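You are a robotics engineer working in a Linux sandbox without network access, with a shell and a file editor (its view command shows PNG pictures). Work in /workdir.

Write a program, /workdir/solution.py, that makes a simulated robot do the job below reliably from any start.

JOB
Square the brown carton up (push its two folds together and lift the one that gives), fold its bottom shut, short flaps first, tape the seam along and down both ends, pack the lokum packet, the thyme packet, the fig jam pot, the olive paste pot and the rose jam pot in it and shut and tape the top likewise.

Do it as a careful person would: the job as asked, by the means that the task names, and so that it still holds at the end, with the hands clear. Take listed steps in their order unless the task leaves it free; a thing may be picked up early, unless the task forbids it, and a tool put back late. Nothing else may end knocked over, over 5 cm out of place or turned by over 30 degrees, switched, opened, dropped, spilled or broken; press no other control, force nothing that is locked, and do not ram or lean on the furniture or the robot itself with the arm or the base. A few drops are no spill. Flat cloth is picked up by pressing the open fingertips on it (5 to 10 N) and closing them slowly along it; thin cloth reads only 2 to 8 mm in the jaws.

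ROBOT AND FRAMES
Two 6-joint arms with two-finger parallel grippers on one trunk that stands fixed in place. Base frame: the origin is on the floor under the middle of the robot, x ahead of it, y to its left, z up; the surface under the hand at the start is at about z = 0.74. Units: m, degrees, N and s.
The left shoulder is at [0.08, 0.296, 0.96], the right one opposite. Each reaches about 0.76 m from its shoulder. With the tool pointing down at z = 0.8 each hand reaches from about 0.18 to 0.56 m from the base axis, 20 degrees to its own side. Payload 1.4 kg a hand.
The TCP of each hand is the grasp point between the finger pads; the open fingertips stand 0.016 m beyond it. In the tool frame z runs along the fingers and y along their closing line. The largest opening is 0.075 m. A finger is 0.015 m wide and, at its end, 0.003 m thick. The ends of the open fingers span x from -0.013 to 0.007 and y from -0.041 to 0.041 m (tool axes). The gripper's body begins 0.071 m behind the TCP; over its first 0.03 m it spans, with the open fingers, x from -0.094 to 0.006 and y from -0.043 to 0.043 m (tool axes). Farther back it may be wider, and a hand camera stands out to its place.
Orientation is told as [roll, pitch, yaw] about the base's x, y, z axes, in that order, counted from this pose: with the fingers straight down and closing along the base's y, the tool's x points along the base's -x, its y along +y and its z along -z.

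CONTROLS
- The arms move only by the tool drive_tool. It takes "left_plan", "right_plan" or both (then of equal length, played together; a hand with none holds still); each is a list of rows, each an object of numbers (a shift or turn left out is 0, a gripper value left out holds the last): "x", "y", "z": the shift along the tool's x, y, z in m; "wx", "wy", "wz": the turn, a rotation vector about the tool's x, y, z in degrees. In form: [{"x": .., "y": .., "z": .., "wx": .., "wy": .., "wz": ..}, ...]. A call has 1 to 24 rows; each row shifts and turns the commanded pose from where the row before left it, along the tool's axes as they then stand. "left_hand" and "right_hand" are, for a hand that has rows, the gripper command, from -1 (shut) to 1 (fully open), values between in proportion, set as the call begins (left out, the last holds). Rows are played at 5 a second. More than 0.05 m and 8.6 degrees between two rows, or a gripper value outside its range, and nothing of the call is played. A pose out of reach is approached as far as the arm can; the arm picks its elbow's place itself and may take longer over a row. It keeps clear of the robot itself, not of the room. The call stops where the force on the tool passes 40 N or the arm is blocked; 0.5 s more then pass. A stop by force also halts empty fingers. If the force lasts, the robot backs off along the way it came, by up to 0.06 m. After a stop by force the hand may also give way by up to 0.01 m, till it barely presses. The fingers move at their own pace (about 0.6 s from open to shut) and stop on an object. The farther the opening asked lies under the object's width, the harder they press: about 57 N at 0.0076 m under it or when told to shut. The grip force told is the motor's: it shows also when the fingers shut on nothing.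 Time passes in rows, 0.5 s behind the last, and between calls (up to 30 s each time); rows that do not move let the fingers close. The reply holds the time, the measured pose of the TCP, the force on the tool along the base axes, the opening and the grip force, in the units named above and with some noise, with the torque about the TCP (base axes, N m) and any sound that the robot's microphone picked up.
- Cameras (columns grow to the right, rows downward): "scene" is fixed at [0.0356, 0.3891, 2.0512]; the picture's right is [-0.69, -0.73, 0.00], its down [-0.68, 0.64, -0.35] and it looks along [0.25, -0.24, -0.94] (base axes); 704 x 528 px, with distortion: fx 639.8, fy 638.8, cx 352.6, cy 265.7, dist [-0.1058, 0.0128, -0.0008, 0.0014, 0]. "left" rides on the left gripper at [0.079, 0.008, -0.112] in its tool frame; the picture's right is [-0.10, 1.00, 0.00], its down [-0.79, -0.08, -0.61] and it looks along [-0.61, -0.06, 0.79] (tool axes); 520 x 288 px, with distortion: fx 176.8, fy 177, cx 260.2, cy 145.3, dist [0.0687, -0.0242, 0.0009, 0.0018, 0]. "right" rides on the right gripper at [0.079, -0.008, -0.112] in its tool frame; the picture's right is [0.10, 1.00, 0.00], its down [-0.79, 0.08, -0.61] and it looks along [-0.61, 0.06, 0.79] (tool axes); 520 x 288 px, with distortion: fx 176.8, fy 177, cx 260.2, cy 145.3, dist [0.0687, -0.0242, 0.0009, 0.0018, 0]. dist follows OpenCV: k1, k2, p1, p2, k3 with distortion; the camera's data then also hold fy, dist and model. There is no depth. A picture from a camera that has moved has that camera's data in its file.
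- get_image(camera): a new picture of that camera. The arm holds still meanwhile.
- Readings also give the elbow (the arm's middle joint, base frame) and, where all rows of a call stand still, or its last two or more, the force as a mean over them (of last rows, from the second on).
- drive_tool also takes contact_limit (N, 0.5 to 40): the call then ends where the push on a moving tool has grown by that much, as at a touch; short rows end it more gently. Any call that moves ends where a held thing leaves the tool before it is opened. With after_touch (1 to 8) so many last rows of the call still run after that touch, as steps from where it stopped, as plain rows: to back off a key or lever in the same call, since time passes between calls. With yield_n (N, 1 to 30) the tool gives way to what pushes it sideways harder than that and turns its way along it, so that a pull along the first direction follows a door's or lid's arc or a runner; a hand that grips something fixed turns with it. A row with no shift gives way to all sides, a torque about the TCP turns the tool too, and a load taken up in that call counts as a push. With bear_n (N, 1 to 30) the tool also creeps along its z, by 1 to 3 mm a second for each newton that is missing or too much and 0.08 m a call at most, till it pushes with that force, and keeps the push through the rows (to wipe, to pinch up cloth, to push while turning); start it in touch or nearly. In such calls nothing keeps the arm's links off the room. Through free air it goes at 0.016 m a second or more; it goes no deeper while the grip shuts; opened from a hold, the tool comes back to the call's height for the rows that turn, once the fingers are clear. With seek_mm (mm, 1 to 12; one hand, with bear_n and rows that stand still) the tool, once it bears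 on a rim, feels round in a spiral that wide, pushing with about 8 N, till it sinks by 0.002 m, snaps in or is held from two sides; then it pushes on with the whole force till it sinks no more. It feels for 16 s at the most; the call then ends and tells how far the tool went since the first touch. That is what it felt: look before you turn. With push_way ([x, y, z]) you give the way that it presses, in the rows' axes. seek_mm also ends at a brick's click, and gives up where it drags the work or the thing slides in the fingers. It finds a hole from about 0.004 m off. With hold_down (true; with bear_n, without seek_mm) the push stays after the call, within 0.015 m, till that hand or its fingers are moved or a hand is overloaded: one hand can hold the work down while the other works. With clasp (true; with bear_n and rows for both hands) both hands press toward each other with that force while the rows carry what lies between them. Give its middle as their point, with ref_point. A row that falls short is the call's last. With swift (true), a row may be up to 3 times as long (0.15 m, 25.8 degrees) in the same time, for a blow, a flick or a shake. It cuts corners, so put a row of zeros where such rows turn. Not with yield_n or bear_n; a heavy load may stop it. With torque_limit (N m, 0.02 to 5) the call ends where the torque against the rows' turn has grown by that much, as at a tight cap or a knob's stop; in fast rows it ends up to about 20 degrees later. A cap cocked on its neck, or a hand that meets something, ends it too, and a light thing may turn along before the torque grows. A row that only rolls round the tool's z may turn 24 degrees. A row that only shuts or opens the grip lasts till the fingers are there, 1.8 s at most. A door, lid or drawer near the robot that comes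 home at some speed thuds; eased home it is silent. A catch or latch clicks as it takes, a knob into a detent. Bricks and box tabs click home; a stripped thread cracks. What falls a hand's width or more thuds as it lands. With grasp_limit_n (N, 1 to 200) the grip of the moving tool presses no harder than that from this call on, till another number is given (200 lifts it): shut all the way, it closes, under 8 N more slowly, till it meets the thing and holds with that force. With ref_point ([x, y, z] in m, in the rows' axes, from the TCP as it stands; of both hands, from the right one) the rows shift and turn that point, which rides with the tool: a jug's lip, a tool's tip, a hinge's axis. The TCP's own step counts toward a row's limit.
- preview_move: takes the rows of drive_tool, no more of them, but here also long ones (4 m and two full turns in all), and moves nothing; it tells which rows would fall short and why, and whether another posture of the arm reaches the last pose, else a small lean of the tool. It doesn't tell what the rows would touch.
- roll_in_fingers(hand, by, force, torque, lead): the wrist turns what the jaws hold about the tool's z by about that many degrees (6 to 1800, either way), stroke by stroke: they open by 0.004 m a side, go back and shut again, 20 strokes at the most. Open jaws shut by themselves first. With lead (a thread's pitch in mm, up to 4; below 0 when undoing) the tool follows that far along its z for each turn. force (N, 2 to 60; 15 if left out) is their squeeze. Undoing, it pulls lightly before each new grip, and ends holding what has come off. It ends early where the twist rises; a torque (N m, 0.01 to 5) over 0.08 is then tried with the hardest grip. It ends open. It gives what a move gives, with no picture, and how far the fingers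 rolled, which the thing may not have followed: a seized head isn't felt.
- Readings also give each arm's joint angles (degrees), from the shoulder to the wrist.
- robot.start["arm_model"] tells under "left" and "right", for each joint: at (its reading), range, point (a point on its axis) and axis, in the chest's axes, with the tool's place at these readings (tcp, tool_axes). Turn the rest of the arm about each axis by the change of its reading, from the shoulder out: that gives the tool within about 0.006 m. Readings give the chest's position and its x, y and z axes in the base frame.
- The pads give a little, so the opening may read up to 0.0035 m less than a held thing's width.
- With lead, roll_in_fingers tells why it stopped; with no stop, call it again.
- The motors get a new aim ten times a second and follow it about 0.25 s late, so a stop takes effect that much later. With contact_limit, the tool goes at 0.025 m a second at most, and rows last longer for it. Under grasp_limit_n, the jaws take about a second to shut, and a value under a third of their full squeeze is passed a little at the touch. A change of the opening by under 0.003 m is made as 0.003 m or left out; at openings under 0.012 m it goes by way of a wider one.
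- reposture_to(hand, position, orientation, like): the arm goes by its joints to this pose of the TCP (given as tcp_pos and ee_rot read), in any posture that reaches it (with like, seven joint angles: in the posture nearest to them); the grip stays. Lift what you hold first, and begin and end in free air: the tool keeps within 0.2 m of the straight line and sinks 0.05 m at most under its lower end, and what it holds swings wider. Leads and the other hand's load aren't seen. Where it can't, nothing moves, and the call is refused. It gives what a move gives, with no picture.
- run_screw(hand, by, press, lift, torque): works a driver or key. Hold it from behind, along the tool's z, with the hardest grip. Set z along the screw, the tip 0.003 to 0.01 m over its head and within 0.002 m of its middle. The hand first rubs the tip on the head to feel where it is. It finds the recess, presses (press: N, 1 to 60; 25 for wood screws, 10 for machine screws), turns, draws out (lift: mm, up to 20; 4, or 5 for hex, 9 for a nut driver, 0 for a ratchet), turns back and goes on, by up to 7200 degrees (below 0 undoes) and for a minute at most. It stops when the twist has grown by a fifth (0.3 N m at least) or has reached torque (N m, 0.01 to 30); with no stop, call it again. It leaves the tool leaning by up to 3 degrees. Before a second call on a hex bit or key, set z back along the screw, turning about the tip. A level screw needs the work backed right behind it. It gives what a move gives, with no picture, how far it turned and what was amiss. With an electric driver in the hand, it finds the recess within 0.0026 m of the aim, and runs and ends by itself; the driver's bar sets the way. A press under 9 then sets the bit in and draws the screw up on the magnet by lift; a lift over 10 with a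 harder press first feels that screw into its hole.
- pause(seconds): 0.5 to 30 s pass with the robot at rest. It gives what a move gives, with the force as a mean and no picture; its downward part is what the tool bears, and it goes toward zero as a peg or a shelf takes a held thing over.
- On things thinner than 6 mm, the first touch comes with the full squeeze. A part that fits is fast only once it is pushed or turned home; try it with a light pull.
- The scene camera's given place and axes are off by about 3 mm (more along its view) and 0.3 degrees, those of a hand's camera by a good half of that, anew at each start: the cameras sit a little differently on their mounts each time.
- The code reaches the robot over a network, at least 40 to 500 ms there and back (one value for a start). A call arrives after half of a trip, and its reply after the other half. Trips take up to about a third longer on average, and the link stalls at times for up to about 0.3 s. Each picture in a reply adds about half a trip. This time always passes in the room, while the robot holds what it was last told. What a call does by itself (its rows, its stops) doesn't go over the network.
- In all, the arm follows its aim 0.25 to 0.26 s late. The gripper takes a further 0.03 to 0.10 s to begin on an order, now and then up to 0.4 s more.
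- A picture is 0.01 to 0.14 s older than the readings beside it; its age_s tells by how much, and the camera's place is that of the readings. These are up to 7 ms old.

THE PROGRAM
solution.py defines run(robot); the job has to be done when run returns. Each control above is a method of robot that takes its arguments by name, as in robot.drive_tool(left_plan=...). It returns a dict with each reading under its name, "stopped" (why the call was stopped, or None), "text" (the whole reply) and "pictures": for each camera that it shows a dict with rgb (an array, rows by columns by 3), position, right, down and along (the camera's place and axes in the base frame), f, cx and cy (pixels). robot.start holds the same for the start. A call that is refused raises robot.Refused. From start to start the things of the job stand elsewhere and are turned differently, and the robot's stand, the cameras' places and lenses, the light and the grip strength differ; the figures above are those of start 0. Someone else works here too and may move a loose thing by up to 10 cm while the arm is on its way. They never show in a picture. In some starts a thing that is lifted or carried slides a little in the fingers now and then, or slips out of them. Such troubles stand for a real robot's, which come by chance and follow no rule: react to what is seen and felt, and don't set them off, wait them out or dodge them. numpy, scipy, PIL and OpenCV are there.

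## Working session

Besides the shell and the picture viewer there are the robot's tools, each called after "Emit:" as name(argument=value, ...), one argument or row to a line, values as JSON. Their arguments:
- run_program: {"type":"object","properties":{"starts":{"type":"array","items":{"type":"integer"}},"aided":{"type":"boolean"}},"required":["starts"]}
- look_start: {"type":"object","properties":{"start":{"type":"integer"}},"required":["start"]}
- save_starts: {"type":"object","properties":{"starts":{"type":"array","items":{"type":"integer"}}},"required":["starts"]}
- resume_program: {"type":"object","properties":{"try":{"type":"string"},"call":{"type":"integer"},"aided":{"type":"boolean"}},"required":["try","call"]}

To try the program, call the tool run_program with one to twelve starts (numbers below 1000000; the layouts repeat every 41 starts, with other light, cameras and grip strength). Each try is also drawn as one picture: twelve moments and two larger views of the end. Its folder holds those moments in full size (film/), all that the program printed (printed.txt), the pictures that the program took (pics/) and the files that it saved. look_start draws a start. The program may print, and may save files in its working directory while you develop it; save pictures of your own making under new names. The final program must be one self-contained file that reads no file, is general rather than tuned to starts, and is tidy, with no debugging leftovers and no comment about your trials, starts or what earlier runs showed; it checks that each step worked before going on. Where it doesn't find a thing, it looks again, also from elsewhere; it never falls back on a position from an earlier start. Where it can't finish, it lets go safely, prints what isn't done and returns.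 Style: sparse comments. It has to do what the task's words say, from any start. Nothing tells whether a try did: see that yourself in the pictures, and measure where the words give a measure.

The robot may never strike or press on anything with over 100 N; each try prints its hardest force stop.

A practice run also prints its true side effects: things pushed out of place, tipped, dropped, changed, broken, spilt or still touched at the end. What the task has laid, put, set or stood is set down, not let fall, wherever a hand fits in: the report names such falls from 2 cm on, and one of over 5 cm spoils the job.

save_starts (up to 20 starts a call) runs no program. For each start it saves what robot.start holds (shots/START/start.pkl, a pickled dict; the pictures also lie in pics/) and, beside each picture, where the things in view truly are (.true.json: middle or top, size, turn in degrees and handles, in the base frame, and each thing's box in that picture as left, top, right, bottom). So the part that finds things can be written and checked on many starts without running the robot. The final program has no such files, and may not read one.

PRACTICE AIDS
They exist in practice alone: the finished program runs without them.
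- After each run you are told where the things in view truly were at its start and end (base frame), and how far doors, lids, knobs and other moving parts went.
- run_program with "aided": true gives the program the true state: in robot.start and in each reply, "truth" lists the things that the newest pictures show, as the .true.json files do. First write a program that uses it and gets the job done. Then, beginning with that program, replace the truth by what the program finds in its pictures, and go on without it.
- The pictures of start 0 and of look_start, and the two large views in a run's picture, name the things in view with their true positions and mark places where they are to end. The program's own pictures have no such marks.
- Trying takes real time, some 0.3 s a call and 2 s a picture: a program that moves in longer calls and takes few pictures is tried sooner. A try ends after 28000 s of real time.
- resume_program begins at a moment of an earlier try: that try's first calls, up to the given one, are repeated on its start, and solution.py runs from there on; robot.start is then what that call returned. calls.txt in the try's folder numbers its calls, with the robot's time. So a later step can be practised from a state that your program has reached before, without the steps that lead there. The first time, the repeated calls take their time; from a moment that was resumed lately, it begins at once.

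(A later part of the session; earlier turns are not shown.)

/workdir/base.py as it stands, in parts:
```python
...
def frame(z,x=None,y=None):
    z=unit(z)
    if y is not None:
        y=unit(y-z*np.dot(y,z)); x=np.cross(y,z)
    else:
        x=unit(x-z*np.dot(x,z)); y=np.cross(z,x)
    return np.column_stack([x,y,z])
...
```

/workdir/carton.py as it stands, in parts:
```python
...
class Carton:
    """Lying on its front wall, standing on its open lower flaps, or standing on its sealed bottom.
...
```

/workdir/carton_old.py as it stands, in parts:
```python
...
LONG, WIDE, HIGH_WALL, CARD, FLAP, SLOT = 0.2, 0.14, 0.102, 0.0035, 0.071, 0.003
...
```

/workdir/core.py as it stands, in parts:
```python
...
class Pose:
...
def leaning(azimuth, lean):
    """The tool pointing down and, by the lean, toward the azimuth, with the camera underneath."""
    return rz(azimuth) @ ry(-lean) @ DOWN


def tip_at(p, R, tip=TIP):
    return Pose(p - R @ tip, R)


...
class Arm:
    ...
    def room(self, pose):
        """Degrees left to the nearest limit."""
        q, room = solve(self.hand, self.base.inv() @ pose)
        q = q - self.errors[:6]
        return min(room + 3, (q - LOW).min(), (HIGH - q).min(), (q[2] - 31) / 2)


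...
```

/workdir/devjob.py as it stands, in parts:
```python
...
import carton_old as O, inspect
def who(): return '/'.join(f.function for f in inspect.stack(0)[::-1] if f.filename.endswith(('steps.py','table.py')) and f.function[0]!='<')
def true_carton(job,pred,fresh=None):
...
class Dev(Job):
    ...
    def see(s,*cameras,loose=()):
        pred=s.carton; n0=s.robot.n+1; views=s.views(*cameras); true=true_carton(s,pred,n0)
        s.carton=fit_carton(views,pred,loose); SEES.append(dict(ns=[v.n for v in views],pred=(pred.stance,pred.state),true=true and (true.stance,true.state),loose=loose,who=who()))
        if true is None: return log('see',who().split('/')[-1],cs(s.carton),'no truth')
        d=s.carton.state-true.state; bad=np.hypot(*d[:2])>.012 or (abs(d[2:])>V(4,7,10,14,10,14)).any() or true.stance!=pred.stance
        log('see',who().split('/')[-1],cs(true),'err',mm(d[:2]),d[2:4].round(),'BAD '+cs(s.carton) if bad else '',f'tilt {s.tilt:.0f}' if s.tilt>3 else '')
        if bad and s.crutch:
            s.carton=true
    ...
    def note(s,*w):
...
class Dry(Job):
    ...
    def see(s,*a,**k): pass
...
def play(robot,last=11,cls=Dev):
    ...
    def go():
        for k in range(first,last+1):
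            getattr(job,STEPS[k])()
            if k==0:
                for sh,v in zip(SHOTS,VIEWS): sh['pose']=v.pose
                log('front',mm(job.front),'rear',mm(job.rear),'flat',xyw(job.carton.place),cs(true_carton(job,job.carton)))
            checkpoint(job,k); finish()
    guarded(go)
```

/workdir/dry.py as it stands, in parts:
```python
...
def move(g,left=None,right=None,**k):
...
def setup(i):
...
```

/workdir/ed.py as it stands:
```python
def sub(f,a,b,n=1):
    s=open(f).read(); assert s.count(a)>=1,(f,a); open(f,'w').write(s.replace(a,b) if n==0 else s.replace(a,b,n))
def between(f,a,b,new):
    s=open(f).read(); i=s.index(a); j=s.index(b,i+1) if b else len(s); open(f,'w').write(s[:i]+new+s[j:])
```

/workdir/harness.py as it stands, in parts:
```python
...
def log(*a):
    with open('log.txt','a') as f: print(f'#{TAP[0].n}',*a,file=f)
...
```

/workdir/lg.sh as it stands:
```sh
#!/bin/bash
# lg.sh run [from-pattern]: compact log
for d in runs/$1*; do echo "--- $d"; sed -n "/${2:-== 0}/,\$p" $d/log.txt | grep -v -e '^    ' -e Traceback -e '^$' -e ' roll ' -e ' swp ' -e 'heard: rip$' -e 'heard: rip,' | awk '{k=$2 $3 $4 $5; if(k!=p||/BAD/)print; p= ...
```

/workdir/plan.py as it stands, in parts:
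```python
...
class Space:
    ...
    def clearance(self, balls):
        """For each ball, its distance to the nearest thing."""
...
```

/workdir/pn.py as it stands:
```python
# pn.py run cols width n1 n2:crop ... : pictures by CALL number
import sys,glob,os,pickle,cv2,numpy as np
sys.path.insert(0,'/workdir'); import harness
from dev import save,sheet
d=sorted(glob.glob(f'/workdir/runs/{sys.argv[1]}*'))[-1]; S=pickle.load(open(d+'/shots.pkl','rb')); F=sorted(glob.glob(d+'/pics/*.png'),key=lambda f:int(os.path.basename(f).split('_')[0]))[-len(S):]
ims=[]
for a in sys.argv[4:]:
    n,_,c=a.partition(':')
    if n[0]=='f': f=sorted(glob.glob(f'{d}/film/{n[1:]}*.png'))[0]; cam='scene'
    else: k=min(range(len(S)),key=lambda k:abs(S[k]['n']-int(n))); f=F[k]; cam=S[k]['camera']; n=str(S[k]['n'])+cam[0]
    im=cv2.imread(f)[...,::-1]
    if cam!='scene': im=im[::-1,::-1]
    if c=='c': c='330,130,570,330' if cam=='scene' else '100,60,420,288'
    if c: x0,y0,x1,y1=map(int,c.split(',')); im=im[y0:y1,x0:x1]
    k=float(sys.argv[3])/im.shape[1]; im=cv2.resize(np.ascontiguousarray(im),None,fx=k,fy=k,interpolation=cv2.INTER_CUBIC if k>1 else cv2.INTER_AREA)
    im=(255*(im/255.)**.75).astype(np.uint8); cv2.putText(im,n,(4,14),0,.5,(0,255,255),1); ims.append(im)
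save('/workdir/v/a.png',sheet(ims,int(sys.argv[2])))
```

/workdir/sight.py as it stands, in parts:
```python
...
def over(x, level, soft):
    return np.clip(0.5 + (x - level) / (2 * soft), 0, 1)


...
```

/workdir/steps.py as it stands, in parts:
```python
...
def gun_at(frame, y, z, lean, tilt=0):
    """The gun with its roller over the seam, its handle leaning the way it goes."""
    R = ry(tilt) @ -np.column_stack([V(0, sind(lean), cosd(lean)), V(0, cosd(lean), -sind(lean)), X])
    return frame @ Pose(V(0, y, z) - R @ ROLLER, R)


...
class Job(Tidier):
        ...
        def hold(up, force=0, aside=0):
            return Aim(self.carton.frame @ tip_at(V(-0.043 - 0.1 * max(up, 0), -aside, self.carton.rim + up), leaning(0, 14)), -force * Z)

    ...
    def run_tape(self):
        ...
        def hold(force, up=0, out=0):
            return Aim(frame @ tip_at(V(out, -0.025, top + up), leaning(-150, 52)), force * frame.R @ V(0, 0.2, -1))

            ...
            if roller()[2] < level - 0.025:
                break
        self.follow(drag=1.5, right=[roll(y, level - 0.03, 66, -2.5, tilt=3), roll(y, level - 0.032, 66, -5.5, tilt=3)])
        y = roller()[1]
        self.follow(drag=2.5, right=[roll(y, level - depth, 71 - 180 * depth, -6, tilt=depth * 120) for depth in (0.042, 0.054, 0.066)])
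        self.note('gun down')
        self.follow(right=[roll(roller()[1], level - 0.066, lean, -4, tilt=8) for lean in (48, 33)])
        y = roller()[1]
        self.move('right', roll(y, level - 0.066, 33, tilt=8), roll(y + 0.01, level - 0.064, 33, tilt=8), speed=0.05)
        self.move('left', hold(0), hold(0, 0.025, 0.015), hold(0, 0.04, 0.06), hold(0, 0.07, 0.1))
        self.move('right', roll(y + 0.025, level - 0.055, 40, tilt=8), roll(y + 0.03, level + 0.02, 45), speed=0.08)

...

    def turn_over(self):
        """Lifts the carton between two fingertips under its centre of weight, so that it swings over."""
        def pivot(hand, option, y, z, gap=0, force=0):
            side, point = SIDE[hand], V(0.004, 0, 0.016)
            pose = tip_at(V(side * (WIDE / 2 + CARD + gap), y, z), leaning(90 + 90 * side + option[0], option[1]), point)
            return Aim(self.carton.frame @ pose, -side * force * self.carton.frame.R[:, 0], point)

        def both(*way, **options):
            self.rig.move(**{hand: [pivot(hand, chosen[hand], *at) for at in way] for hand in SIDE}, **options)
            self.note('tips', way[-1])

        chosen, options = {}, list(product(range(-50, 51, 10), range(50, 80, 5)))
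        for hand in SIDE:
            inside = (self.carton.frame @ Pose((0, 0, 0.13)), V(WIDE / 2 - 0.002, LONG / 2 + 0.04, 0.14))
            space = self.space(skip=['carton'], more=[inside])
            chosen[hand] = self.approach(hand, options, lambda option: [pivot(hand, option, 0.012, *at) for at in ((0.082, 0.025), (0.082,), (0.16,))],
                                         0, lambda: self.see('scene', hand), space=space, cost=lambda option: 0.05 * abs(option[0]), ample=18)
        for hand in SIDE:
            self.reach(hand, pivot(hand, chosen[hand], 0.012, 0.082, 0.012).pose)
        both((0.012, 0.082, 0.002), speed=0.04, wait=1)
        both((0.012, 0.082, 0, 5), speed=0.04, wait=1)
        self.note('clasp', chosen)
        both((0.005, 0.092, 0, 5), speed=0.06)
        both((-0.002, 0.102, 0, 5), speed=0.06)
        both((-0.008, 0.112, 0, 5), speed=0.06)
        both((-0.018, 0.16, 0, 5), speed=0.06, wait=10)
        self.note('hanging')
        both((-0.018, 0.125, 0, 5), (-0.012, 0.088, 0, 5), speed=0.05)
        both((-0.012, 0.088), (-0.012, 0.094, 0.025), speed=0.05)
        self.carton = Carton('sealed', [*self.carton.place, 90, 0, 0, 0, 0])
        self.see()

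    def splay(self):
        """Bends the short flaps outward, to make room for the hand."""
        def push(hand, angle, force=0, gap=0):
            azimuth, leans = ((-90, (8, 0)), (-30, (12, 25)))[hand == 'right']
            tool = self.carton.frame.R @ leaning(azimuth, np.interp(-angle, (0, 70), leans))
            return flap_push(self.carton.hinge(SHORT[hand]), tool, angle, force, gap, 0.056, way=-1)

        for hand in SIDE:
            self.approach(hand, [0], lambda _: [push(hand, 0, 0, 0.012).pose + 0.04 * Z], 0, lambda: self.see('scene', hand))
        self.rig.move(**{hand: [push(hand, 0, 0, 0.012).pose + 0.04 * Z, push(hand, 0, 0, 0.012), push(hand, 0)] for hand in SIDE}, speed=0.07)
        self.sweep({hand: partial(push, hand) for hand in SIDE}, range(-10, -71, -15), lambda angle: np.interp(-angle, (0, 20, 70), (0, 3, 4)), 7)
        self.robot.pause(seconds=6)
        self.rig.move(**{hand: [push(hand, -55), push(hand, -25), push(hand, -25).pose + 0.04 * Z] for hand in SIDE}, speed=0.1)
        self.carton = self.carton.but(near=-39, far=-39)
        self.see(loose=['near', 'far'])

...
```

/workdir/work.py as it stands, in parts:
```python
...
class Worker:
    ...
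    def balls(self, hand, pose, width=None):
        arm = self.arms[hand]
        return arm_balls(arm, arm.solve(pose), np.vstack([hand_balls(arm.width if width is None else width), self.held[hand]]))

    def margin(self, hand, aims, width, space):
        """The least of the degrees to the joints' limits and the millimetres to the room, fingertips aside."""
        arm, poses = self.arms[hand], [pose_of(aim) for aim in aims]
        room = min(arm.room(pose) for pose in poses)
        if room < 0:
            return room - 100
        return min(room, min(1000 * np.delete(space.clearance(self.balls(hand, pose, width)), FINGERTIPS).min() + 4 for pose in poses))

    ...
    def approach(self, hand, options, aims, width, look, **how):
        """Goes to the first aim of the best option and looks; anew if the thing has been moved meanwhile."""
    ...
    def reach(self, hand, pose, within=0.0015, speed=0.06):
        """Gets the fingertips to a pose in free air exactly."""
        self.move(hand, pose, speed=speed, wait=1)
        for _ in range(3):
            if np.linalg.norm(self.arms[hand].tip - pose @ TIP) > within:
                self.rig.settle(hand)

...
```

```bash
cd /workdir; for r in 047 049 050; do echo == $r; cut -c1-260 runs/${r}_start34/printed.txt | tail -22; done; python pn.py 067 3 480 384:c 388:c 392:c 374 373
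```

```text
== 047
right (60, 35, 1) 18
 #284 l tip[407.   9. 843.] err[ 3.2 -2.   2.7] rot[-0.3 -0.2  0.6] F[-0.9  5.9  1.1] w0.0451
 #284 r tip[ 387. -141.  836.] err[-12.9   4.1  -2.5] rot[0.3 2.3 0.5] F[ 1.3 -5.4 -2.1] w0.0448
t0 #285 [348. -59. 880.] long [0.99 0.   0.12] top [ 0.05 -0.93 -0.37] th87 B:f90 r90 b90 l92 T:f-1? r-0 b1 l-0 
 #286 l tip[444. -40. 838.] err[ -3.7 -23.6   4.2] rot[-3.6 -3.5 -1.7] F[-15.9   2.8   0.7] w0.0448
 #286 r tip[ 392. -145.  849.] err[ 5.  15.  12.5] rot[ 4.4 -3.  -0. ] F[-6.5  4.4  1.7] w0.0448
t1 #287 [ 441. -135.  866.] long [-0.37 -0.2  -0.91] top [-0.15 -0.95  0.27] th87 B:f90 r90? b90 l92 T:f-1? r-0? b-1 l-0 
  TXT# 288 the right forearm leant on something, up to 5 N
t2 #289 [ 425. -173.  844.] long [-0.05  0.02 -1.  ] top [-0.01 -1.   -0.02] th87 B:f90 r90? b90 l91 T:f-1? r-0? b-2 l2 
Traceback (most recent call last):
  File "solution.py", line 14, in run
    for h in SIDE: travel(g,h,tip_at(V(.36,.3*SIDE[h],.98),leaning(0,30)),.075,gun=False)
                   ~~~~~~^^^^^^^^^^^^^^^^^^^^^^^^^^^^^^^^^^^^^^^^^^^^^^^^^^^^^^^^^^^^^^^^
  File "/workdir/lab.py", line 116, in travel
    way=find_way(a,solve(h,a.aim.pose)[0],solve(h,goal)[0],space(g,h,**k),balls)
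  File "/workdir/plan.py", line 91, in find_way
    raise Trouble(f'the {arm.hand} arm finds no free way')
core.Trouble: the right arm finds no free way
== 049
drive (1, 330, 30, 15) 5.214088176119191
pivot (30, 75) 15.841134816001334
 #272 l tip[462. -33. 868.] err[-3.4 -3.4 -0.4] rot[-0.2  0.9 -0.6] F[ 6.1  2.1 -2.6] w0.0
 #272 r tip[ 386. -155.  862.] err[-3.3  1.9  4.2] rot[ 0.3 -0.4  0.3] F[-3.  -4.4 -1.7] w0.05
t0 #273 [423. -95. 862.] long [ 0.85 -0.52  0.  ] top [ 0.  0. -1.] th87 B:f90 r90 b90 l92 T:f-1? r-0? b-0 l-0 
 #274 l tip[462. -33. 923.] err[-4.3 -3.1 -3.1] rot[-0.1  1.3 -0.6] F[ 2.2  3.8 -3.7] w0.0
 #274 r tip[ 379. -155.  908.] err[-7.3 -0.4 -6.1] rot[-0.5  1.8 -0.2] F[-6.  -1.3 -1. ] w0.05
t1 #275 [418. -89. 901.] long [ 0.81 -0.58 -0.01] top [ 0.1   0.17 -0.98] th87 B:f90 r90 b90 l92 T:f-1? r-0? b-0 l-0 
 #276 l tip[468. -34. 883.] err[ 2.2 -4.2 11.1] rot[-0.7 -0.7 -0.2] F[2.3 4.7 4.5] w0.0
 #276 r tip[ 376. -151.  869.] err[-7.8  1.2  6.3] rot[0.7 0.2 1.1] F[-2.7 -2.2  4. ] w0.0497
t2 #277 [418. -85. 868.] long [ 0.73 -0.68 -0.  ] top [ 0.08  0.09 -0.99] th87 B:f90 r90 b90 l92 T:f-1? r-0? b-0 l-0 
t3 #279 [421. -85. 861.] long [ 0.72 -0.7  -0.  ] top [-0. -0. -1.] th87 B:f90 r90 b90 l92 T:f-1? r-0? b-0 l-0 
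== 050
{'left': (20, 75), 'right': (0, 70)} [np.float64(11.441760114322989), np.float64(13.649954351430722)]
 #273 l tip[454. -25. 828.] err[-0.9 -1.8 -1.1] rot[-0.3  0.2 -0.2] F[ 7.7  2.9 -2.8] w0.0
 #273 r tip[ 375. -146.  826.] err[-4.8 -1.5 -2.1] rot[ 0.1  1.  -0.4] F[-6.3 -4.7  2.8] w0.0
t0 #274 [424. -92. 862.] long [ 0.83 -0.56 -0.  ] top [ 0.  0. -1.] th87 B:f90 r90 b90 l92 T:f1 r-0? b-0 l-0 
t1 #276 [ 442. -104.  882.] long [ 0.82 -0.55 -0.15] top [-0.05  0.19 -0.98] th87 B:f90 r90 b90 l92 T:f1 r-0? b-0 l-0 
 #277 l tip[479. -39. 902.] err[-1.5  0.4 -4.6] rot[0.3 1.  0. ] F[ 2.4  3.9 -2.3] w0.0
 #277 r tip[ 398. -162.  902.] err[-7.5 -1.7 -4.3] rot[0.2 1.4 0.1] F[-3.3  1.4 -6.2] w0.0
t2 #278 [446. -99. 864.] long [-0.64  0.55 -0.54] top [-0.51  0.22  0.83] th87 B:f90 r90 b90 l92 T:f1 r-0? b-0 l-0 
t3 #279 [434. -91. 863.] long [-0.79  0.59 -0.17] top [-0.22 -0.01  0.98] th87 B:f90 r90 b90 l92 T:f1 r-0? b-0 l-0 
t4 #281 [442. -97. 863.] long [-0.71  0.57 -0.41] top [-0.41  0.14  0.9 ] th87 B:f90 r90 b90 l92 T:f1 r-0? b-0 l-0 
 #282 l tip[476. -38. 838.] err[ 0.3 -2.3  3.7] rot[-0.  -0.3 -0.2] F[1.2 3.  2.1] w0.0
 #282 r tip[ 391. -157.  832.] err[-9.2  0.7 -3. ] rot[0.4 1.4 0.4] F[ 0.3 -6.4  0.2] w0.0
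t5 #283 [427. -86. 803.] long [-0.8   0.6  -0.02] top [-0.09 -0.09  0.99] th87 B:f90 r90 b90 l92 T:f1 r-0? b-0 l-0 
t6 #285 [422. -89. 792.] long [-0.81  0.58  0.  ] top [ 0. -0.  1.] th87 B:f90 r90? b90 l92 T:f1 r0 b-0 l-0 
```

```bash
cd /workdir; python pn.py 067 3 480 383:350,150,530,300 387:350,150,530,300 393:350,150,530,300 374 375 401; ls runs/067*/film runs/050*/film
```

```text
runs/067_start34/film:
00_437s.png
01_485s.png
02_511s.png
03_568s.png
04_590s.png
05_598s.png
06_600s.png
07_601s.png
08_606s.png
09_609s.png
10_610s.png
11_611s.pngls: cannot access 'runs/050*/film': No such file or directory
```

View /workdir/v/a.png

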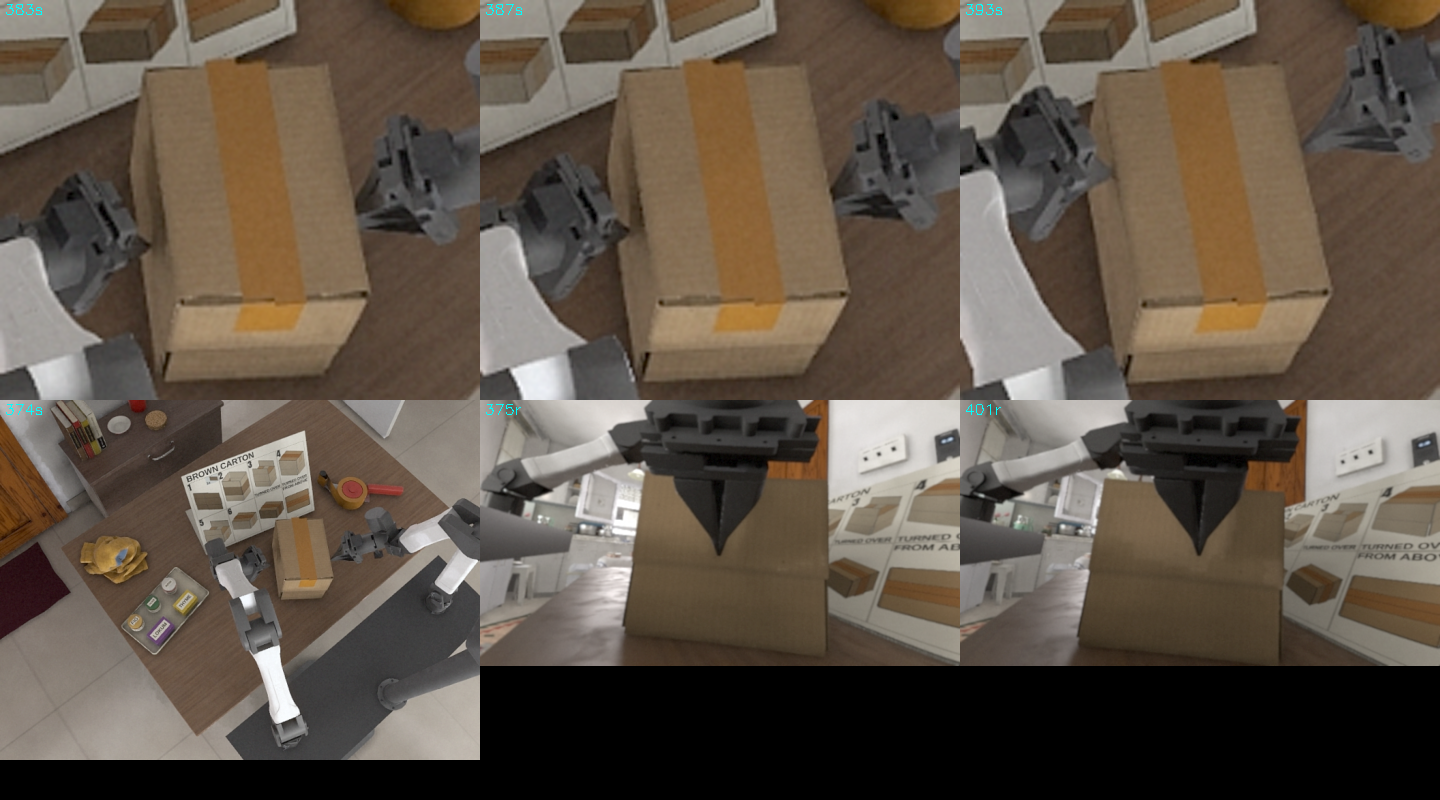

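```bash
cd /workdir
cat > t/x1.py <<'EOF'
from devjob import *
class X(Dev):
    def turn_over(s):
        def pivot(hand,o,y,z,gap=0,force=0):
            side,point=SIDE[hand],V(0.0,0,0.016)
            pose=tip_at(V(side*(WIDE/2+CARD+gap),y,z),leaning(90+90*side+o[0],o[1])@rz(o[2]),point)
            return Aim(s.carton.frame@pose,-side*force*s.carton.frame.R[:,0],point)
        def both(*way,**k): s.rig.move(**{h:[pivot(h,ch[h],*at) for at in way] for h in SIDE},**k)
        for h,o in (('left',(20,70,0)),('right',(0,70,0))): s.approach(h,[0],lambda _:[pivot(h,o,0,.125,.025)],0,lambda:s.see('scene',h))
        for l,r,f in (((20,75,0),(0,75,0),5),((20,82,0),(0,80,0),5),((20,70,0),(0,70,0),5),((20,70,0),(0,60,0),9),((20,65,70),(0,60,-70),5),((20,65,-70),(0,60,70),5)):
            ch={'left':l,'right':r}; m=[round(s.arms[h].room(pivot(h,ch[h],0,z).pose)) for h in SIDE for z in (.082,.16)]
            log('TRY',l,r,f,m)
            if min(m)<2: continue
            both((0,.125,.025),speed=.08); both((0,.125,.002),(0,.125,0,f),speed=.04,wait=1); s.note('tips','press')
            both((0,.15,0,f),speed=.05,wait=1); s.note('tips','up')
            both((0,.125,0,f),(0,.125),(0,.125,.025),speed=.05); s.see('scene')
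EOF
cat > solution.py <<'EOF'
import sys; sys.path.insert(0,'/workdir'); sys.path.insert(0,'/workdir/t')
from x1 import *
def run(robot):
    play(robot,6,X)
EOF
sed -i 's/^class X(Dev)/class XX(Dev)/' t/x1.py; sed -i 's/6,X)/6,XX)/' solution.py; sed -i 's/            checkpoint(job,k); finish()/            if cls is Dev: checkpoint(job,k)\n            finish()/' devjob.py; rm runs/06[357]_start34/state_6.pkl
```

```text
(no output)
```

Emit:
resume_program(
  try="065_start34",
  call=367,
  aided=true,
)

```text
start 34: the program ran to its end; ended at 620 s after 36 calls; force stops 0; side effects: none; picture: runs/068_start34/film.png
truly, at the start (base frame, m): brown carton middle [0.444, -0.048, 0.742], turned -100.0 degrees; lokum packet middle [0.545, 0.395, 0.759], turned -77.0 degrees; brown carton inside top [0.4, -0.04, 0.813], turned -100.0 degrees; thyme packet middle [0.571, 0.278, 0.761], turned -77.0 degrees; fig jam pot middle [0.614, 0.441, 0.765], turned -77.0 degrees; olive paste pot middle [0.632, 0.363, 0.765], turned -77.0 degrees; rose jam pot middle [0.649, 0.285, 0.765], turned -77.0 degrees; brown carton left bottom flap middle [0.368, -0.004, 0.748], turned to 0.0 degrees (shut 90.0, open 0.0); brown carton front bottom flap middle [0.359, -0.033, 0.742], turned to 0.0 degrees (shut 90.0, open 0.0); brown carton back bottom flap middle [0.334, -0.171, 0.751], turned to 0.0 degrees (shut 90.0, open 0.0); brown carton left wall middle [0.449, -0.019, 0.748], turned to 2.0 degrees (shut 90.0, open 0.0); brown carton back wall middle [0.419, -0.186, 0.751], turned to 178.0 degrees (shut 90.0, open 0.0); brown carton left top flap middle [0.53, -0.033, 0.748], turned to 0.0 degrees (shut 90.0, open 0.0); brown carton front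 top flap middle [0.529, -0.063, 0.742], turned to 0.0 degrees (shut 90.0, open 0.0); brown carton back top flap middle [0.504, -0.201, 0.751], turned to 0.0 degrees (shut 90.0, open 0.0)
truly, at the end (base frame, m): brown carton middle [0.415, -0.154, 0.861], turned -23.0 degrees; lokum packet middle [0.545, 0.395, 0.759], turned -77.0 degrees; brown carton inside top [0.444, -0.088, 0.906], turned -23.0 degrees; thyme packet middle [0.571, 0.278, 0.761], turned -77.0 degrees; fig jam pot middle [0.614, 0.441, 0.765], turned -77.0 degrees; olive paste pot middle [0.632, 0.363, 0.765], turned -77.0 degrees; rose jam pot middle [0.649, 0.285, 0.765], turned -77.0 degrees; brown carton back wall middle [0.478, -0.025, 0.861], turned to 92.8 degrees (shut 90.0, open 0.0); brown carton front bottom flap middle [0.429, -0.122, 0.912], turned to 90.3 degrees (shut 90.0, open 0.0); brown carton back bottom flap middle [0.464, -0.058, 0.912], turned to 90.3 degrees (shut 90.0, open 0.0); brown carton back top flap middle [0.478, -0.025, 0.775], turned to 0.5 degrees (shut 90.0, open 0.0); brown carton front top flap middle [0.416, -0.154, 0.775], turned to 1.2 degrees (shut 90.0, open 0.0); brown carton left bottom flap middle [0.385, -0.065, 0.908], turned to 90.0 degrees (shut 90.0, open 0.0); brown carton right bottom flap middle [0.508, -0.115, 0.908], turned to 90.0 degrees (shut 90.0, open 0.0); brown carton left wall middle [0.353, -0.049, 0.861], turned to 87.2 degrees (shut 90.0, open 0.0); brown carton right wall middle [0.54, -0.13, 0.861], turned to 87.2 degrees (shut 90.0, open 0.0)
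truly, parts that move: brown carton left bottom flap turns from 90 (shut) to 0 (open) degrees: 0 at the start, 0 to 90.3 on the way, 90 at the end; brown carton front bottom flap turns from 90 (shut) to 0 (open) degrees: 0 at the start, 0 to 90.3 on the way, 90.3 at the end; brown carton back bottom flap turns from 90 (shut) to 0 (open) degrees: 0 at the start, 0 to 90.4 on the way, 90.3 at the end; brown carton left wall turns from 90 (shut) to 0 (open) degrees: 2 at the start, 2 to 87.2 on the way, 87.2 at the end; brown carton back wall turns from 90 (shut) to 0 (open) degrees: 178 at the start, 92.8 to 178 on the way, 92.8 at the end; brown carton left top flap turns from 90 (shut) to 0 (open) degrees: 0 at the start, 0 to 0 on the way, 0 at the end; brown carton front top flap turns from 90 (shut) to 0 (open) degrees: 0 at the start, 0 to 1.5 on the way, 1.2 at the end; brown carton back top flap turns from 90 (shut) to 0 (open) degrees: 0 at the start, 0 to 1.3 on the way, 0.5 at the end
```

```bash
cd /workdir; cut -c1-200 runs/068*/log.txt | grep -v ' see ' | tail -30
```

```text
#375 TRY (20, 75, 0) (0, 75, 0) 5 [14, 14, 13, 17]
#378 tips press l[73,0,121][5.7,-2.2,-1.6] r[-74,1,126][-8.7,1.4,0.9] o(437 -86 56.7) 87 0 121
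#380 tips up l[73,2,138][3.7,-0.5,-2.6] r[-73,0,152][-5.0,-0.3,-5.4] o(436 -86 57.6) 87 4 142
#382 TRY (20, 82, 0) (0, 80, 0) 5 [7, 7, -3, 15]
#382 TRY (20, 70, 0) (0, 70, 0) 5 [19, 19, 17, 22]
#385 tips press l[73,-1,121][7.2,-5.3,-1.2] r[-74,1,123][-9.0,0.7,0.4] o(438 -86 56.2) 87 0 121
#387 tips up l[73,0,144][5.2,-1.0,-1.9] r[-75,2,147][-5.2,0.6,-3.9] o(438 -86 56.3) 87 0 121
#389 TRY (20, 70, 0) (0, 60, 0) 9 [19, 19, 22, 31]
#392 tips press l[73,-1,121][11.7,-5.6,-1.3] r[-74,2,123][-13.9,4.3,-0.8] o(438 -86 56.5) 87 0 121
#394 tips up l[72,0,145][8.8,-1.6,-2.5] r[-74,2,148][-8.6,0.3,-4.0] o(438 -86 56.7) 87 0 122
#396 TRY (20, 65, 70) (0, 60, -70) 5 [-15, -15, 16, 19]
#396 TRY (20, 65, -70) (0, 60, 70) 5 [17, 14, 34, 39]
#399 tips press l[72,3,118][1.6,7.1,-0.7] r[-73,0,124][-7.3,1.3,1.1] o(444 -89 64.9) 87 0 121
#401 tips up l[72,3,142][4.7,1.7,-4.1] r[-73,-1,149][-6.0,-0.5,-2.9] o(445 -89 65.0) 87 0 121
```

```bash
cd /workdir
cat > t/g1.py <<'EOF'
from dry import *
import os; os.makedirs('/tmp/dry',exist_ok=True); os.chdir('/tmp/dry')
job=setup(34)
for spot in [(.42,-.08,56),(.435,-.086,56),(.41,-.08,56),(.40,-.06,56),(.42,-.08,45)]:
  job.carton=Carton('open',[*spot,88,90,90,90,90]); print(spot)
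  inside = (job.carton.frame @ Pose((0, 0, 0.13)), V(WIDE / 2 - 0.002, LONG / 2 + 0.04, 0.14))
  space=job.space(skip=['carton','tray',*GOODS],more=[inside])
  for hand in SIDE:
    side=SIDE[hand]; out=[]
    for o in product(range(-25,26,5),range(72,88,2),range(-60,61,15)):
        R=leaning(90+90*side+o[0],o[1])@rz(o[2]); n=R.T@(-side*X); tx,ty=np.degrees(np.arctan2(n[:2],n[2]))
        if tx<-12.5 or abs(ty)>20: continue
        P=[job.carton.frame@tip_at(V(side*(WIDE/2+CARD+g),y,z),R,V(0,0,.016)) for y,z,g in((.012,.084,.02),(.012,.084,0),(-.018,.16,0))]
        out.append((round(job.margin(hand,P,0,space),1),o,round(tx),round(ty),[round(job.arms[hand].room(p)) for p in P]))
    out.sort(reverse=True); print(' ',hand,out[:3])
EOF
python t/g1.py 2>&1 | tail -20 || true
```

```text
(0.42, -0.08, 56)
  left [(np.float64(10.5), (15, 76, -15), -10, -18, [12, 12, 10]), (np.float64(10.3), (15, 74, -15), -12, -19, [14, 14, 10]), (np.float64(10.0), (15, 78, 0), -12, -15, [10, 10, 10])]
  right [(np.float64(15.1), (15, 74, -15), -12, -19, [15, 17, 22]), (np.float64(14.3), (15, 76, -15), -10, -18, [14, 16, 21]), (np.float64(14.2), (0, 72, 60), -9, 16, [14, 16, 24])]
(0.435, -0.086, 56)
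  left [(np.float64(9.1), (15, 78, 0), -12, -15, [10, 10, 9]), (np.float64(8.3), (25, 82, -60), 19, -20, [8, 10, 11]), (np.float64(8.2), (20, 80, -60), 13, -19, [8, 9, 9])]
  right [(np.float64(19.1), (15, 74, -15), -12, -19, [19, 21, 21]), (np.float64(18.3), (15, 76, -15), -10, -18, [18, 20, 20]), (np.float64(17.9), (0, 72, 60), -9, 16, [18, 20, 28])]
(0.41, -0.08, 56)
  left [(np.float64(13.7), (15, 74, -15), -12, -19, [14, 14, 14]), (np.float64(12.0), (15, 76, -15), -10, -18, [12, 12, 12]), (np.float64(10.8), (15, 76, -30), -4, -20, [12, 12, 11])]
  right [(np.float64(12.8), (15, 74, -15), -12, -19, [13, 14, 22]), (np.float64(12.0), (15, 76, -15), -10, -18, [12, 14, 21]), (np.float64(11.9), (0, 72, 60), -9, 16, [12, 14, 22])]
(0.4, -0.06, 56)
  left [(np.float64(14.0), (15, 74, -15), -12, -19, [14, 14, 14]), (np.float64(12.0), (15, 76, -15), -10, -18, [12, 12, 12]), (np.float64(12.0), (15, 76, -30), -4, -20, [12, 12, 12])]
  right [(np.float64(10.0), (15, 78, 0), -12, -15, [11, 10, 21]), (np.float64(9.4), (15, 74, -15), -12, -19, [9, 12, 22]), (np.float64(8.7), (15, 76, -15), -10, -18, [9, 11, 20])]
(0.42, -0.08, 45)
  left [(np.float64(-111.0), (25, 82, -60), 19, -20, [-11, -1, -9]), (np.float64(-115.7), (25, 84, -60), 19, -18, [-16, -9, -9]), (np.float64(-122.7), (25, 86, -60), 20, -16, [-23, -9, -9])]
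  right [(np.float64(3.2), (15, 74, -15), -12, -19, [3, 4, 15]), (np.float64(-103.6), (10, 72, -30), -11, -18, [-4, 0, 11]), (np.float64(-105.0), (15, 76, -15), -10, -18, [-5, -3, 13])]
```

```bash
cd /workdir; cat > t/g1.py <<'EOF'
from dry import *
import os; os.makedirs('/tmp/dry',exist_ok=True); os.chdir('/tmp/dry')
job=setup(34)
for st,spot in [('open',(.425,-.08,55)),('sealed',(.42,-.08,46))]:
  job.carton=Carton(st,[*spot,88,90,90,90,90]); frame,top=job.carton.frame,job.carton.rim+CARD; level=top+.007
  def roll(y,z,lean,tilt=0): return gun_at(frame,y,z,lean,tilt)@TAPING_GRIP
  for az,ln,y0 in((-150,52,-.025),(-160,52,-.025),(-170,52,-.025),(-150,52,-.045),(-160,55,-.04),(-180,52,-.03)):
    H=frame@tip_at(V(0,y0,top),leaning(az,ln)); L=job.balls('left',H,0); out=[]
    for a in[(.08,level,62,0),(.115,level-.066,59,8),(.115,level-.066,45,8),(.115,level-.066,33,8),(.125,level-.064,33,8),(.115,level-.066,33,0)]:
        R=job.balls('right',roll(*a),.022); D=np.linalg.norm(L[:,None,:3]-R[:,:3],axis=2)-L[:,None,3]-R[:,3]; k=np.unravel_index(D.argmin(),D.shape); out.append((mm(D.min()),int(k[0]),int(k[1])))
    print(st,az,ln,y0,round(job.left.room(H)),mm(Space(job.things['leaflet']).clearance(L).min()),out)
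EOF
python t/g1.py 2>&1 | tail -20
```

```text
open -150 52 -0.025 21 226 [(81, 24, 6), (77, 21, 11), (65, 23, 11), (49, 24, 11), (48, 24, 11), (83, 25, 7)]
open -160 52 -0.025 14 214 [(79, 23, 6), (69, 21, 11), (63, 23, 11), (54, 24, 11), (53, 23, 11), (85, 24, 7)]
open -170 52 -0.025 0 190 [(58, 22, 6), (63, 21, 11), (54, 22, 7), (46, 23, 7), (43, 23, 7), (66, 23, 6)]
open -150 52 -0.045 17 209 [(76, 24, 6), (70, 21, 11), (60, 23, 11), (47, 24, 11), (49, 24, 11), (81, 25, 6)]
open -160 55 -0.04 12 198 [(74, 23, 6), (67, 21, 11), (62, 22, 11), (56, 23, 11), (55, 23, 11), (82, 24, 6)]
open -180 52 -0.03 -18 185 [(51, 22, 0), (47, 22, 6), (34, 22, 6), (30, 23, 6), (28, 23, 6), (54, 23, 6)]
sealed -150 52 -0.025 21 189 [(63, 21, 11), (62, 21, 11), (59, 23, 11), (33, 24, 11), (34, 24, 11), (67, 24, 11)]
sealed -160 52 -0.025 12 165 [(51, 21, 11), (43, 21, 11), (42, 21, 5), (29, 23, 11), (27, 23, 11), (64, 23, 11)]
sealed -170 52 -0.025 -9 143 [(22, 22, 6), (14, 21, 11), (15, 21, 5), (19, 23, 7), (17, 23, 7), (39, 23, 6)]
sealed -150 52 -0.045 17 174 [(54, 21, 11), (50, 21, 11), (49, 21, 5), (31, 23, 11), (28, 23, 11), (64, 23, 11)]
sealed -160 55 -0.04 8 149 [(49, 21, 11), (35, 21, 11), (34, 21, 5), (26, 23, 11), (26, 23, 11), (63, 23, 11)]
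sealed -180 52 -0.03 -22 146 [(19, 22, 6), (12, 21, 11), (14, 21, 5), (15, 23, 7), (13, 23, 7), (35, 23, 6)]
```

```bash
cd /workdir; cat > t/e1.py <<'EOF'
import sys; sys.path.insert(0,'/workdir')
from ed import *
sub('steps.py',"""        self.move('right', roll(y, level - 0.066, 33, tilt=8), roll(y + 0.01, level - 0.064, 33, tilt=8), speed=0.05)
""","""        self.move('left', hold(9))
        self.move('right', roll(y, level - 0.06, 50, -2, tilt=5), roll(y + 0.006, level - 0.055, 55, tilt=3), speed=0.05)
""")
sub('steps.py',"roll(y + 0.025, level - 0.055, 40, tilt=8), roll(y + 0.03, level + 0.02, 45)","roll(y + 0.025, level - 0.045, 50, tilt=3), roll(y + 0.03, level + 0.02, 45)")
between('steps.py',"    def turn_over(self):","    def splay(self):",'''    def turn_over(self):
        """Lifts the carton between two fingertips under its centre of weight, so that it swings over. They grip only when nearly level."""
        def pivot(hand, option, y, z, gap=0, force=0):
            side, point = SIDE[hand], V(0, 0, 0.016)
            pose = tip_at(V(side * (WIDE / 2 + CARD + gap), y, z), leaning(90 + 90 * side + option[0], 78) @ rz(option[1]), point)
            return Aim(self.carton.frame @ pose, -side * force * self.carton.frame.R[:, 0], point)

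        def both(*way, **options):
            self.rig.move(**{hand: [pivot(hand, chosen[hand], *at) for at in way] for hand in SIDE}, **options)
            self.note('tips', way[-1])

        chosen, options = {}, list(product((5, 10, 15, 20), (0, -15)))
        for hand in SIDE:
            inside = (self.carton.frame @ Pose((0, 0, 0.13)), V(WIDE / 2 - 0.002, LONG / 2 + 0.04, 0.14))
            space = self.space(skip=['carton'], more=[inside])
            chosen[hand] = self.approach(hand, options, lambda option: [pivot(hand, option, 0.012, *at) for at in ((0.084, 0.025), (0.084,), (0.16,))],
                                         0, lambda: self.see('scene', hand), space=space, cost=lambda option: 0.1 * option[0])
        for hand in SIDE:
            self.reach(hand, pivot(hand, chosen[hand], 0.012, 0.084, 0.012).pose)
        both((0.012, 0.084, 0.002), (0.012, 0.084, 0, 5), speed=0.04, wait=1)
        both((-0.008, 0.114, 0, 5), (-0.018, 0.162, 0, 5), speed=0.06, wait=10)
        both((-0.018, 0.125, 0, 5), (-0.012, 0.088, 0, 5), speed=0.05)
        both((-0.012, 0.088), (-0.012, 0.094, 0.025), speed=0.05)
        self.carton = Carton('sealed', [*self.carton.place, 90, 0, 0, 0, 0])
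        self.see()

''')
EOF
python t/e1.py; cat > solution.py <<'EOF'
import sys; sys.path.insert(0,'/workdir')
from devjob import *
def run(robot):
    play(robot)
EOF
python dry.py 2345678 34
```

```text
layout 34 front 218 rear 628
   ROOMr tape/run_tape 7
   ARMS pack/splay -1
   time 676
```

Emit:
resume_program(
  try="065_start34",
  call=367,
  aided=true,
)

```text
start 34: the program ran to its end; ended at 1113 s after 375 calls; force stops 0; side effects: none; picture: runs/069_start34/film.png
truly, at the start (base frame, m): brown carton middle [0.444, -0.048, 0.742], turned -100.0 degrees; lokum packet middle [0.545, 0.395, 0.759], turned -77.0 degrees; brown carton inside top [0.4, -0.04, 0.813], turned -100.0 degrees; thyme packet middle [0.571, 0.278, 0.761], turned -77.0 degrees; fig jam pot middle [0.614, 0.441, 0.765], turned -77.0 degrees; olive paste pot middle [0.632, 0.363, 0.765], turned -77.0 degrees; rose jam pot middle [0.649, 0.285, 0.765], turned -77.0 degrees; brown carton left bottom flap middle [0.368, -0.004, 0.748], turned to 0.0 degrees (shut 90.0, open 0.0); brown carton front bottom flap middle [0.359, -0.033, 0.742], turned to 0.0 degrees (shut 90.0, open 0.0); brown carton back bottom flap middle [0.334, -0.171, 0.751], turned to 0.0 degrees (shut 90.0, open 0.0); brown carton left wall middle [0.449, -0.019, 0.748], turned to 2.0 degrees (shut 90.0, open 0.0); brown carton back wall middle [0.419, -0.186, 0.751], turned to 178.0 degrees (shut 90.0, open 0.0); brown carton left top flap middle [0.53, -0.033, 0.748], turned to 0.0 degrees (shut 90.0, open 0.0); brown carton front top flap middle [0.529, -0.063, 0.742], turned to 0.0 degrees (shut 90.0, open 0.0); brown carton back top flap middle [0.504, -0.201, 0.751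], turned to 0.0 degrees (shut 90.0, open 0.0)
truly, at the end (base frame, m): brown carton middle [0.38, -0.142, 0.792], turned 138.0 degrees; red tape gun middle [0.514, -0.445, 0.769], turned 7.0 degrees
truly, parts that move: brown carton left bottom flap turns from 90 (shut) to 0 (open) degrees: 0 at the start, 0 to 90.3 on the way, 89.7 at the end; brown carton front bottom flap turns from 90 (shut) to 0 (open) degrees: 0 at the start, 0 to 90.3 on the way, 90 at the end; brown carton back bottom flap turns from 90 (shut) to 0 (open) degrees: 0 at the start, 0 to 90.4 on the way, 90 at the end; brown carton left wall turns from 90 (shut) to 0 (open) degrees: 2 at the start, 2 to 87.2 on the way, 87.2 at the end; brown carton back wall turns from 90 (shut) to 0 (open) degrees: 178 at the start, 92.8 to 178 on the way, 92.8 at the end; brown carton left top flap turns from 90 (shut) to 0 (open) degrees: 0 at the start, -70.4 to 125.7 on the way, 90 at the end; brown carton front top flap turns from 90 (shut) to 0 (open) degrees: 0 at the start, -3.3 to 90.3 on the way, 90.3 at the end; brown carton back top flap turns from 90 (shut) to 0 (open) degrees: 0 at the start, -0.5 to 90.6 on the way, 90.3 at the end
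```

```bash
cd /workdir; W=170 ./lg.sh 069 "#" | tail -70
```

```text
--- runs/069_start34
#371 see turn_over o(437 -86 56.4) 87 90,92,90,90 [-4, 2] [ 0. -2.] BAD o(433 -84 56.5) 86 79,90,93,83 
#384 tips (0.012, 0.084, 0, 5) l[73,16,75][8.4,-4.7,-4.2] r[-74,10,86][-8.2,0.6,3.1] o(436 -87 57.4) 87 1 122
#386 tips (-0.018, 0.162, 0, 5) l[72,-15,161][-0.2,3.4,-1.5] r[-75,-20,163][-3.5,1.8,-4.2] s(450 -102 64.3) 9 35 134
#388 tips (-0.012, 0.088, 0, 5) l[70,-11,89][9.4,-5.8,-1.1] r[-75,-11,86][-6.5,-1.6,1.2] s(429 -87 59.6) 93 5 62
#390 tips (-0.012, 0.094, 0.025) l[98,-12,96][-7.5,8.1,1.9] r[-98,-12,95][3.2,-1.0,-2.3] s(431 -84 60.0) 93 0 52
#393 see turn_over s(431 -84 60.0) 93 1,-0,1,0 [-2, 2] [ 0. -1.] 
#393 == 6 t=610 cpu=3 real=52
#400 see take_flap s(430 -84 60.1) 93 1,-0,1,0 [-3, 1] [-0. 0.] 
#412 see shift s(373 -52 41.3) 93 -1,-0,1,0 [-4, 2] [-0. -1.] 
#413 TXT left hand out of reach, approached as far as the arm can: row 19 (row 19: the arm would meet the other arm; short by 0.007 m and 1.0 degrees)
#417 see splay s(373 -52 41.3) 93 -1,-0,1,0 [-3, 3] [-0. -0.] 
#431 see splay s(366 -46 41.0) 93 -1,-40,1,-37 [-3, 3] [-0. -1.] 
#436 loc thyme (571 278 -77.0) err (-1 2 -1.5) 
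#445 see pack_good s(366 -46 40.9) 93 -1,-40,1,-37 [-3, 5] [-0. -0.] 
#452 note put thyme packet [30, 53, 37] 11 tip [29, 36, 37]
#455 note left thyme packet [33, 52, 24] 0 tip [2, -29, 216]
#458 loc lokum (545 395 -77.0) err (-2 2 -0.5) 
#468 see pack_good s(367 -45 41.1) 93 -1,-40,1,-37 [-4, 4] [-1. -2.] 
#473 note put lokum packet [-29, 49, 31] 5 tip [-30, 35, 31]
#476 note left lokum packet [-32, 49, 22] 0 tip [1, -30, 210]
#479 loc fig j (579 386 -77.0) err (2 6 0.0) 
#482 loc fig j (566 363 -77.0) err (-0 -0 0.0) 
#494 see pack_good s(364 -48 39.3) 93 -1,-40,1,-37 [-3, 4] [-1. -0.] 
#498 note put fig jam pot [-2, -23, 32] 1 tip [-3, -19, 43]
#501 note left fig jam pot [-2, -20, 27] 6 tip [-1, -30, 225]
#504 loc rose (651 285 -76.0) err (1 -0 0.0) 
#514 see pack_good s(364 -48 39.3) 93 -1,-40,1,-37 [-3, 4] [-1. -0.] 
#518 note put rose jam pot [30, -60, 33] 12 tip [26, -63, 43]
#521 note left rose jam pot [32, -59, 29] 0 tip [-1, -31, 232]
#524 loc olive (631 363 -76.0) err (-2 0 0.0) 
#532 see pack_good s(364 -48 39.4) 93 -1,-40,1,-37 [-2, 3] [-1. 1.] 
#537 note put olive paste pot [-31, -66, 33] 13 tip [-29, -63, 43]
#540 note left olive paste pot [-33, -66, 29] 0 tip [1, -32, 231]
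#540 == 7 t=829 cpu=8 real=321
#543 see fold_top_shorts s(364 -49 39.6) 93 -1,-40,1,-37 [-4, 3] [-0. -1.] 
#570 == 8 t=870 cpu=9 real=391
#575 see take_flap s(364 -49 39.3) 93 -1,68,0,92 [-4, 4] [-0. -1.] 
#587 see shift s(421 -87 46.0) 93 -0,68,0,92 [-4, 3] [ 0. -0.] 
#590 see fold_longs s(421 -87 46.0) 93 -0,68,0,92 [-4, 4] [-0. 0.] 
#597 see bend_back_flap s(421 -87 46.0) 93 -0,91,0,92 [-6, 5] [-0. 2.] 
#601 note crease half s(420 -88 45.7) 93 -1,95,51,96 0
#607 see fold_longs s(420 -88 45.8) 93 -1,96,24,97 [-5, 3] [ 0. -0.] 
#615 note crease back s(420 -88 45.7) 93 -2,98,91,100 0
#622 see fold_longs s(420 -88 45.7) 93 -2,91,90,93 [-3, 3] [-0. 0.] 
#634 note crease front s(425 -86 48.0) 93 81,90,90,91 0
#639 see fold_longs s(425 -86 48.1) 93 46,88,53,89 [-3, 3] [-0. 1.] 
#639 == 9 t=964 cpu=12 real=554
#643 loc tape (515 -462 47.0) err (-8 6 0.4) 
#656 see hold_flaps s(425 -86 48.1) 93 46,88,53,89 [-6, 3] [ 0. -1.] 
#665 note gun wall 7.0 -117.3 roller [2, -117, 44] off [-5, 1, 1] s(425 -86 48.0) 93 87,90,90,90
#666 TXT heard: snap, rip
#676 note gun top roller [-5, -54, 114] off [-4, 1, 0] s(425 -86 48.0) 93 90,90,90,90
#686 note gun end roller [2, 81, 115] off [-4, 0, -4] s(425 -86 48.0) 93 90,90,90,90
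#695 TXT heard: snap, rip
#697 note gun down roller [0, 109, 48] off [-6, 2, 0] s(426 -86 48.0) 93 90,90,90,90
#698 TXT heard: snap, rip
#699 TXT heard: snap
#715 see tape s(425 -86 48.0) 93 90,90,90,90 [-5, 3] [-0. -0.] 
#715 == 10 t=1076 cpu=14 real=780
#719 loc tape (513 -464 47.0) err (-9 6 0.9) 
#740 loc tape (514 -445 7.0) err (-6 8 0.0) 
#742 == 11 t=1112 cpu=17 real=817
```

```bash
cd /workdir; grep -E '^#(6[6-9]|70)' runs/069_start34/log.txt | cut -c1-150; python pn.py 069 3 480 713:c 715:c 741:c 697 699 f11:c
```

```text
#663   TXT heard: rip
#665 note gun wall 7.0 -117.3 roller [2, -117, 44] off [-5, 1, 1] s(425 -86 48.0) 93 87,90,90,90
#666   TXT heard: snap, rip
#666 roll [-117, 54] [3, -117, 55] [0, -1] [5. 0.] 1
#667   TXT heard: rip
#667 roll [-117, 72] [2, -117, 71] [0, 0] [5. 0.] 1
#668   TXT heard: rip
#668 roll [-117, 84] [0, -115, 84] [0, 0] [5. 0.] 1
#669 roll [-117, 89] [0, -115, 88] [0, 0] [5. 0.] 0
#671 roll [-94, 114] [6, -98, 120] [2, 0] [ 0. -0.] 0
#672   TXT heard: rip
#672 roll [-94, 114] [1, -97, 116] [4, 0] [ 0.  -5.5] 1
#673   TXT heard: rip
#673 roll [-75, 114] [-4, -80, 115] [7, 0] [ 0. -6.] 1
#674   TXT heard: rip
#674 roll [-55, 116] [-5, -54, 114] [6, 0] [ 0. -6.] 1
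#676 note gun top roller [-5, -54, 114] off [-4, 1, 0] s(425 -86 48.0) 93 90,90,90,90
#677   TXT heard: rip
#679   TXT heard: rip
#679 roll [-20, 115] [2, -3, 115] [-4, 0] [ 1.5 -6. ] 1
#680   TXT heard: rip
#680 roll [20, 115] [6, 26, 114] [-8, 0] [ 1.5 -6. ] 1
#681   TXT heard: rip
#681 roll [55, 114] [5, 58, 115] [-9, 0] [ 1.5 -6. ] 1
#682   TXT heard: rip
#682 roll [80, 115] [2, 81, 115] [-10, 0] [ 1.5 -6. ] 1
#686 note gun end roller [2, 81, 115] off [-4, 0, -4] s(425 -86 48.0) 93 90,90,90,90
#687 roll [86, 115] [1, 86, 115] [-10, 0] [ 1.5 -4.8] 0
#688 roll [94, 115] [2, 97, 114] [-11, 0] [ 1.5 -4.8] 0
#689 roll [102, 115] [0, 112, 96] [-15, 0] [ 1.5 -4.8] 0
#690 roll [122, 91] [2, 126, 79] [-16, 7] [ 1.6 -1.9] 0
#691   TXT heard: rip
#691 roll [117, 85] [-3, 111, 85] [-16, 7] [-2.5 -1.5] 1
#692 roll [117, 83] [-3, 110, 84] [-16, 6] [-5.5 -0.6] 0
#693   TXT heard: rip
#693 roll [110, 73] [3, 109, 68] [-16, 9] [-6.  -2.5] 1
#694   TXT heard: rip
#694 roll [110, 61] [0, 110, 60] [-16, 10] [-6.  -2.5] 1
#695   TXT heard: snap, rip
#695 roll [110, 49] [0, 109, 48] [-16, 11] [-6.  -2.5] 1
#697 note gun down roller [0, 109, 48] off [-6, 2, 0] s(426 -86 48.0) 93 90,90,90,90
#698   TXT heard: snap, rip
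#698 roll [109, 49] [2, 109, 56] [-16, 7] [-4.  0.] 1
#699   TXT heard: snap
#699 roll [109, 49] [5, 112, 59] [-15, 1] [-4.  0.] 0
```

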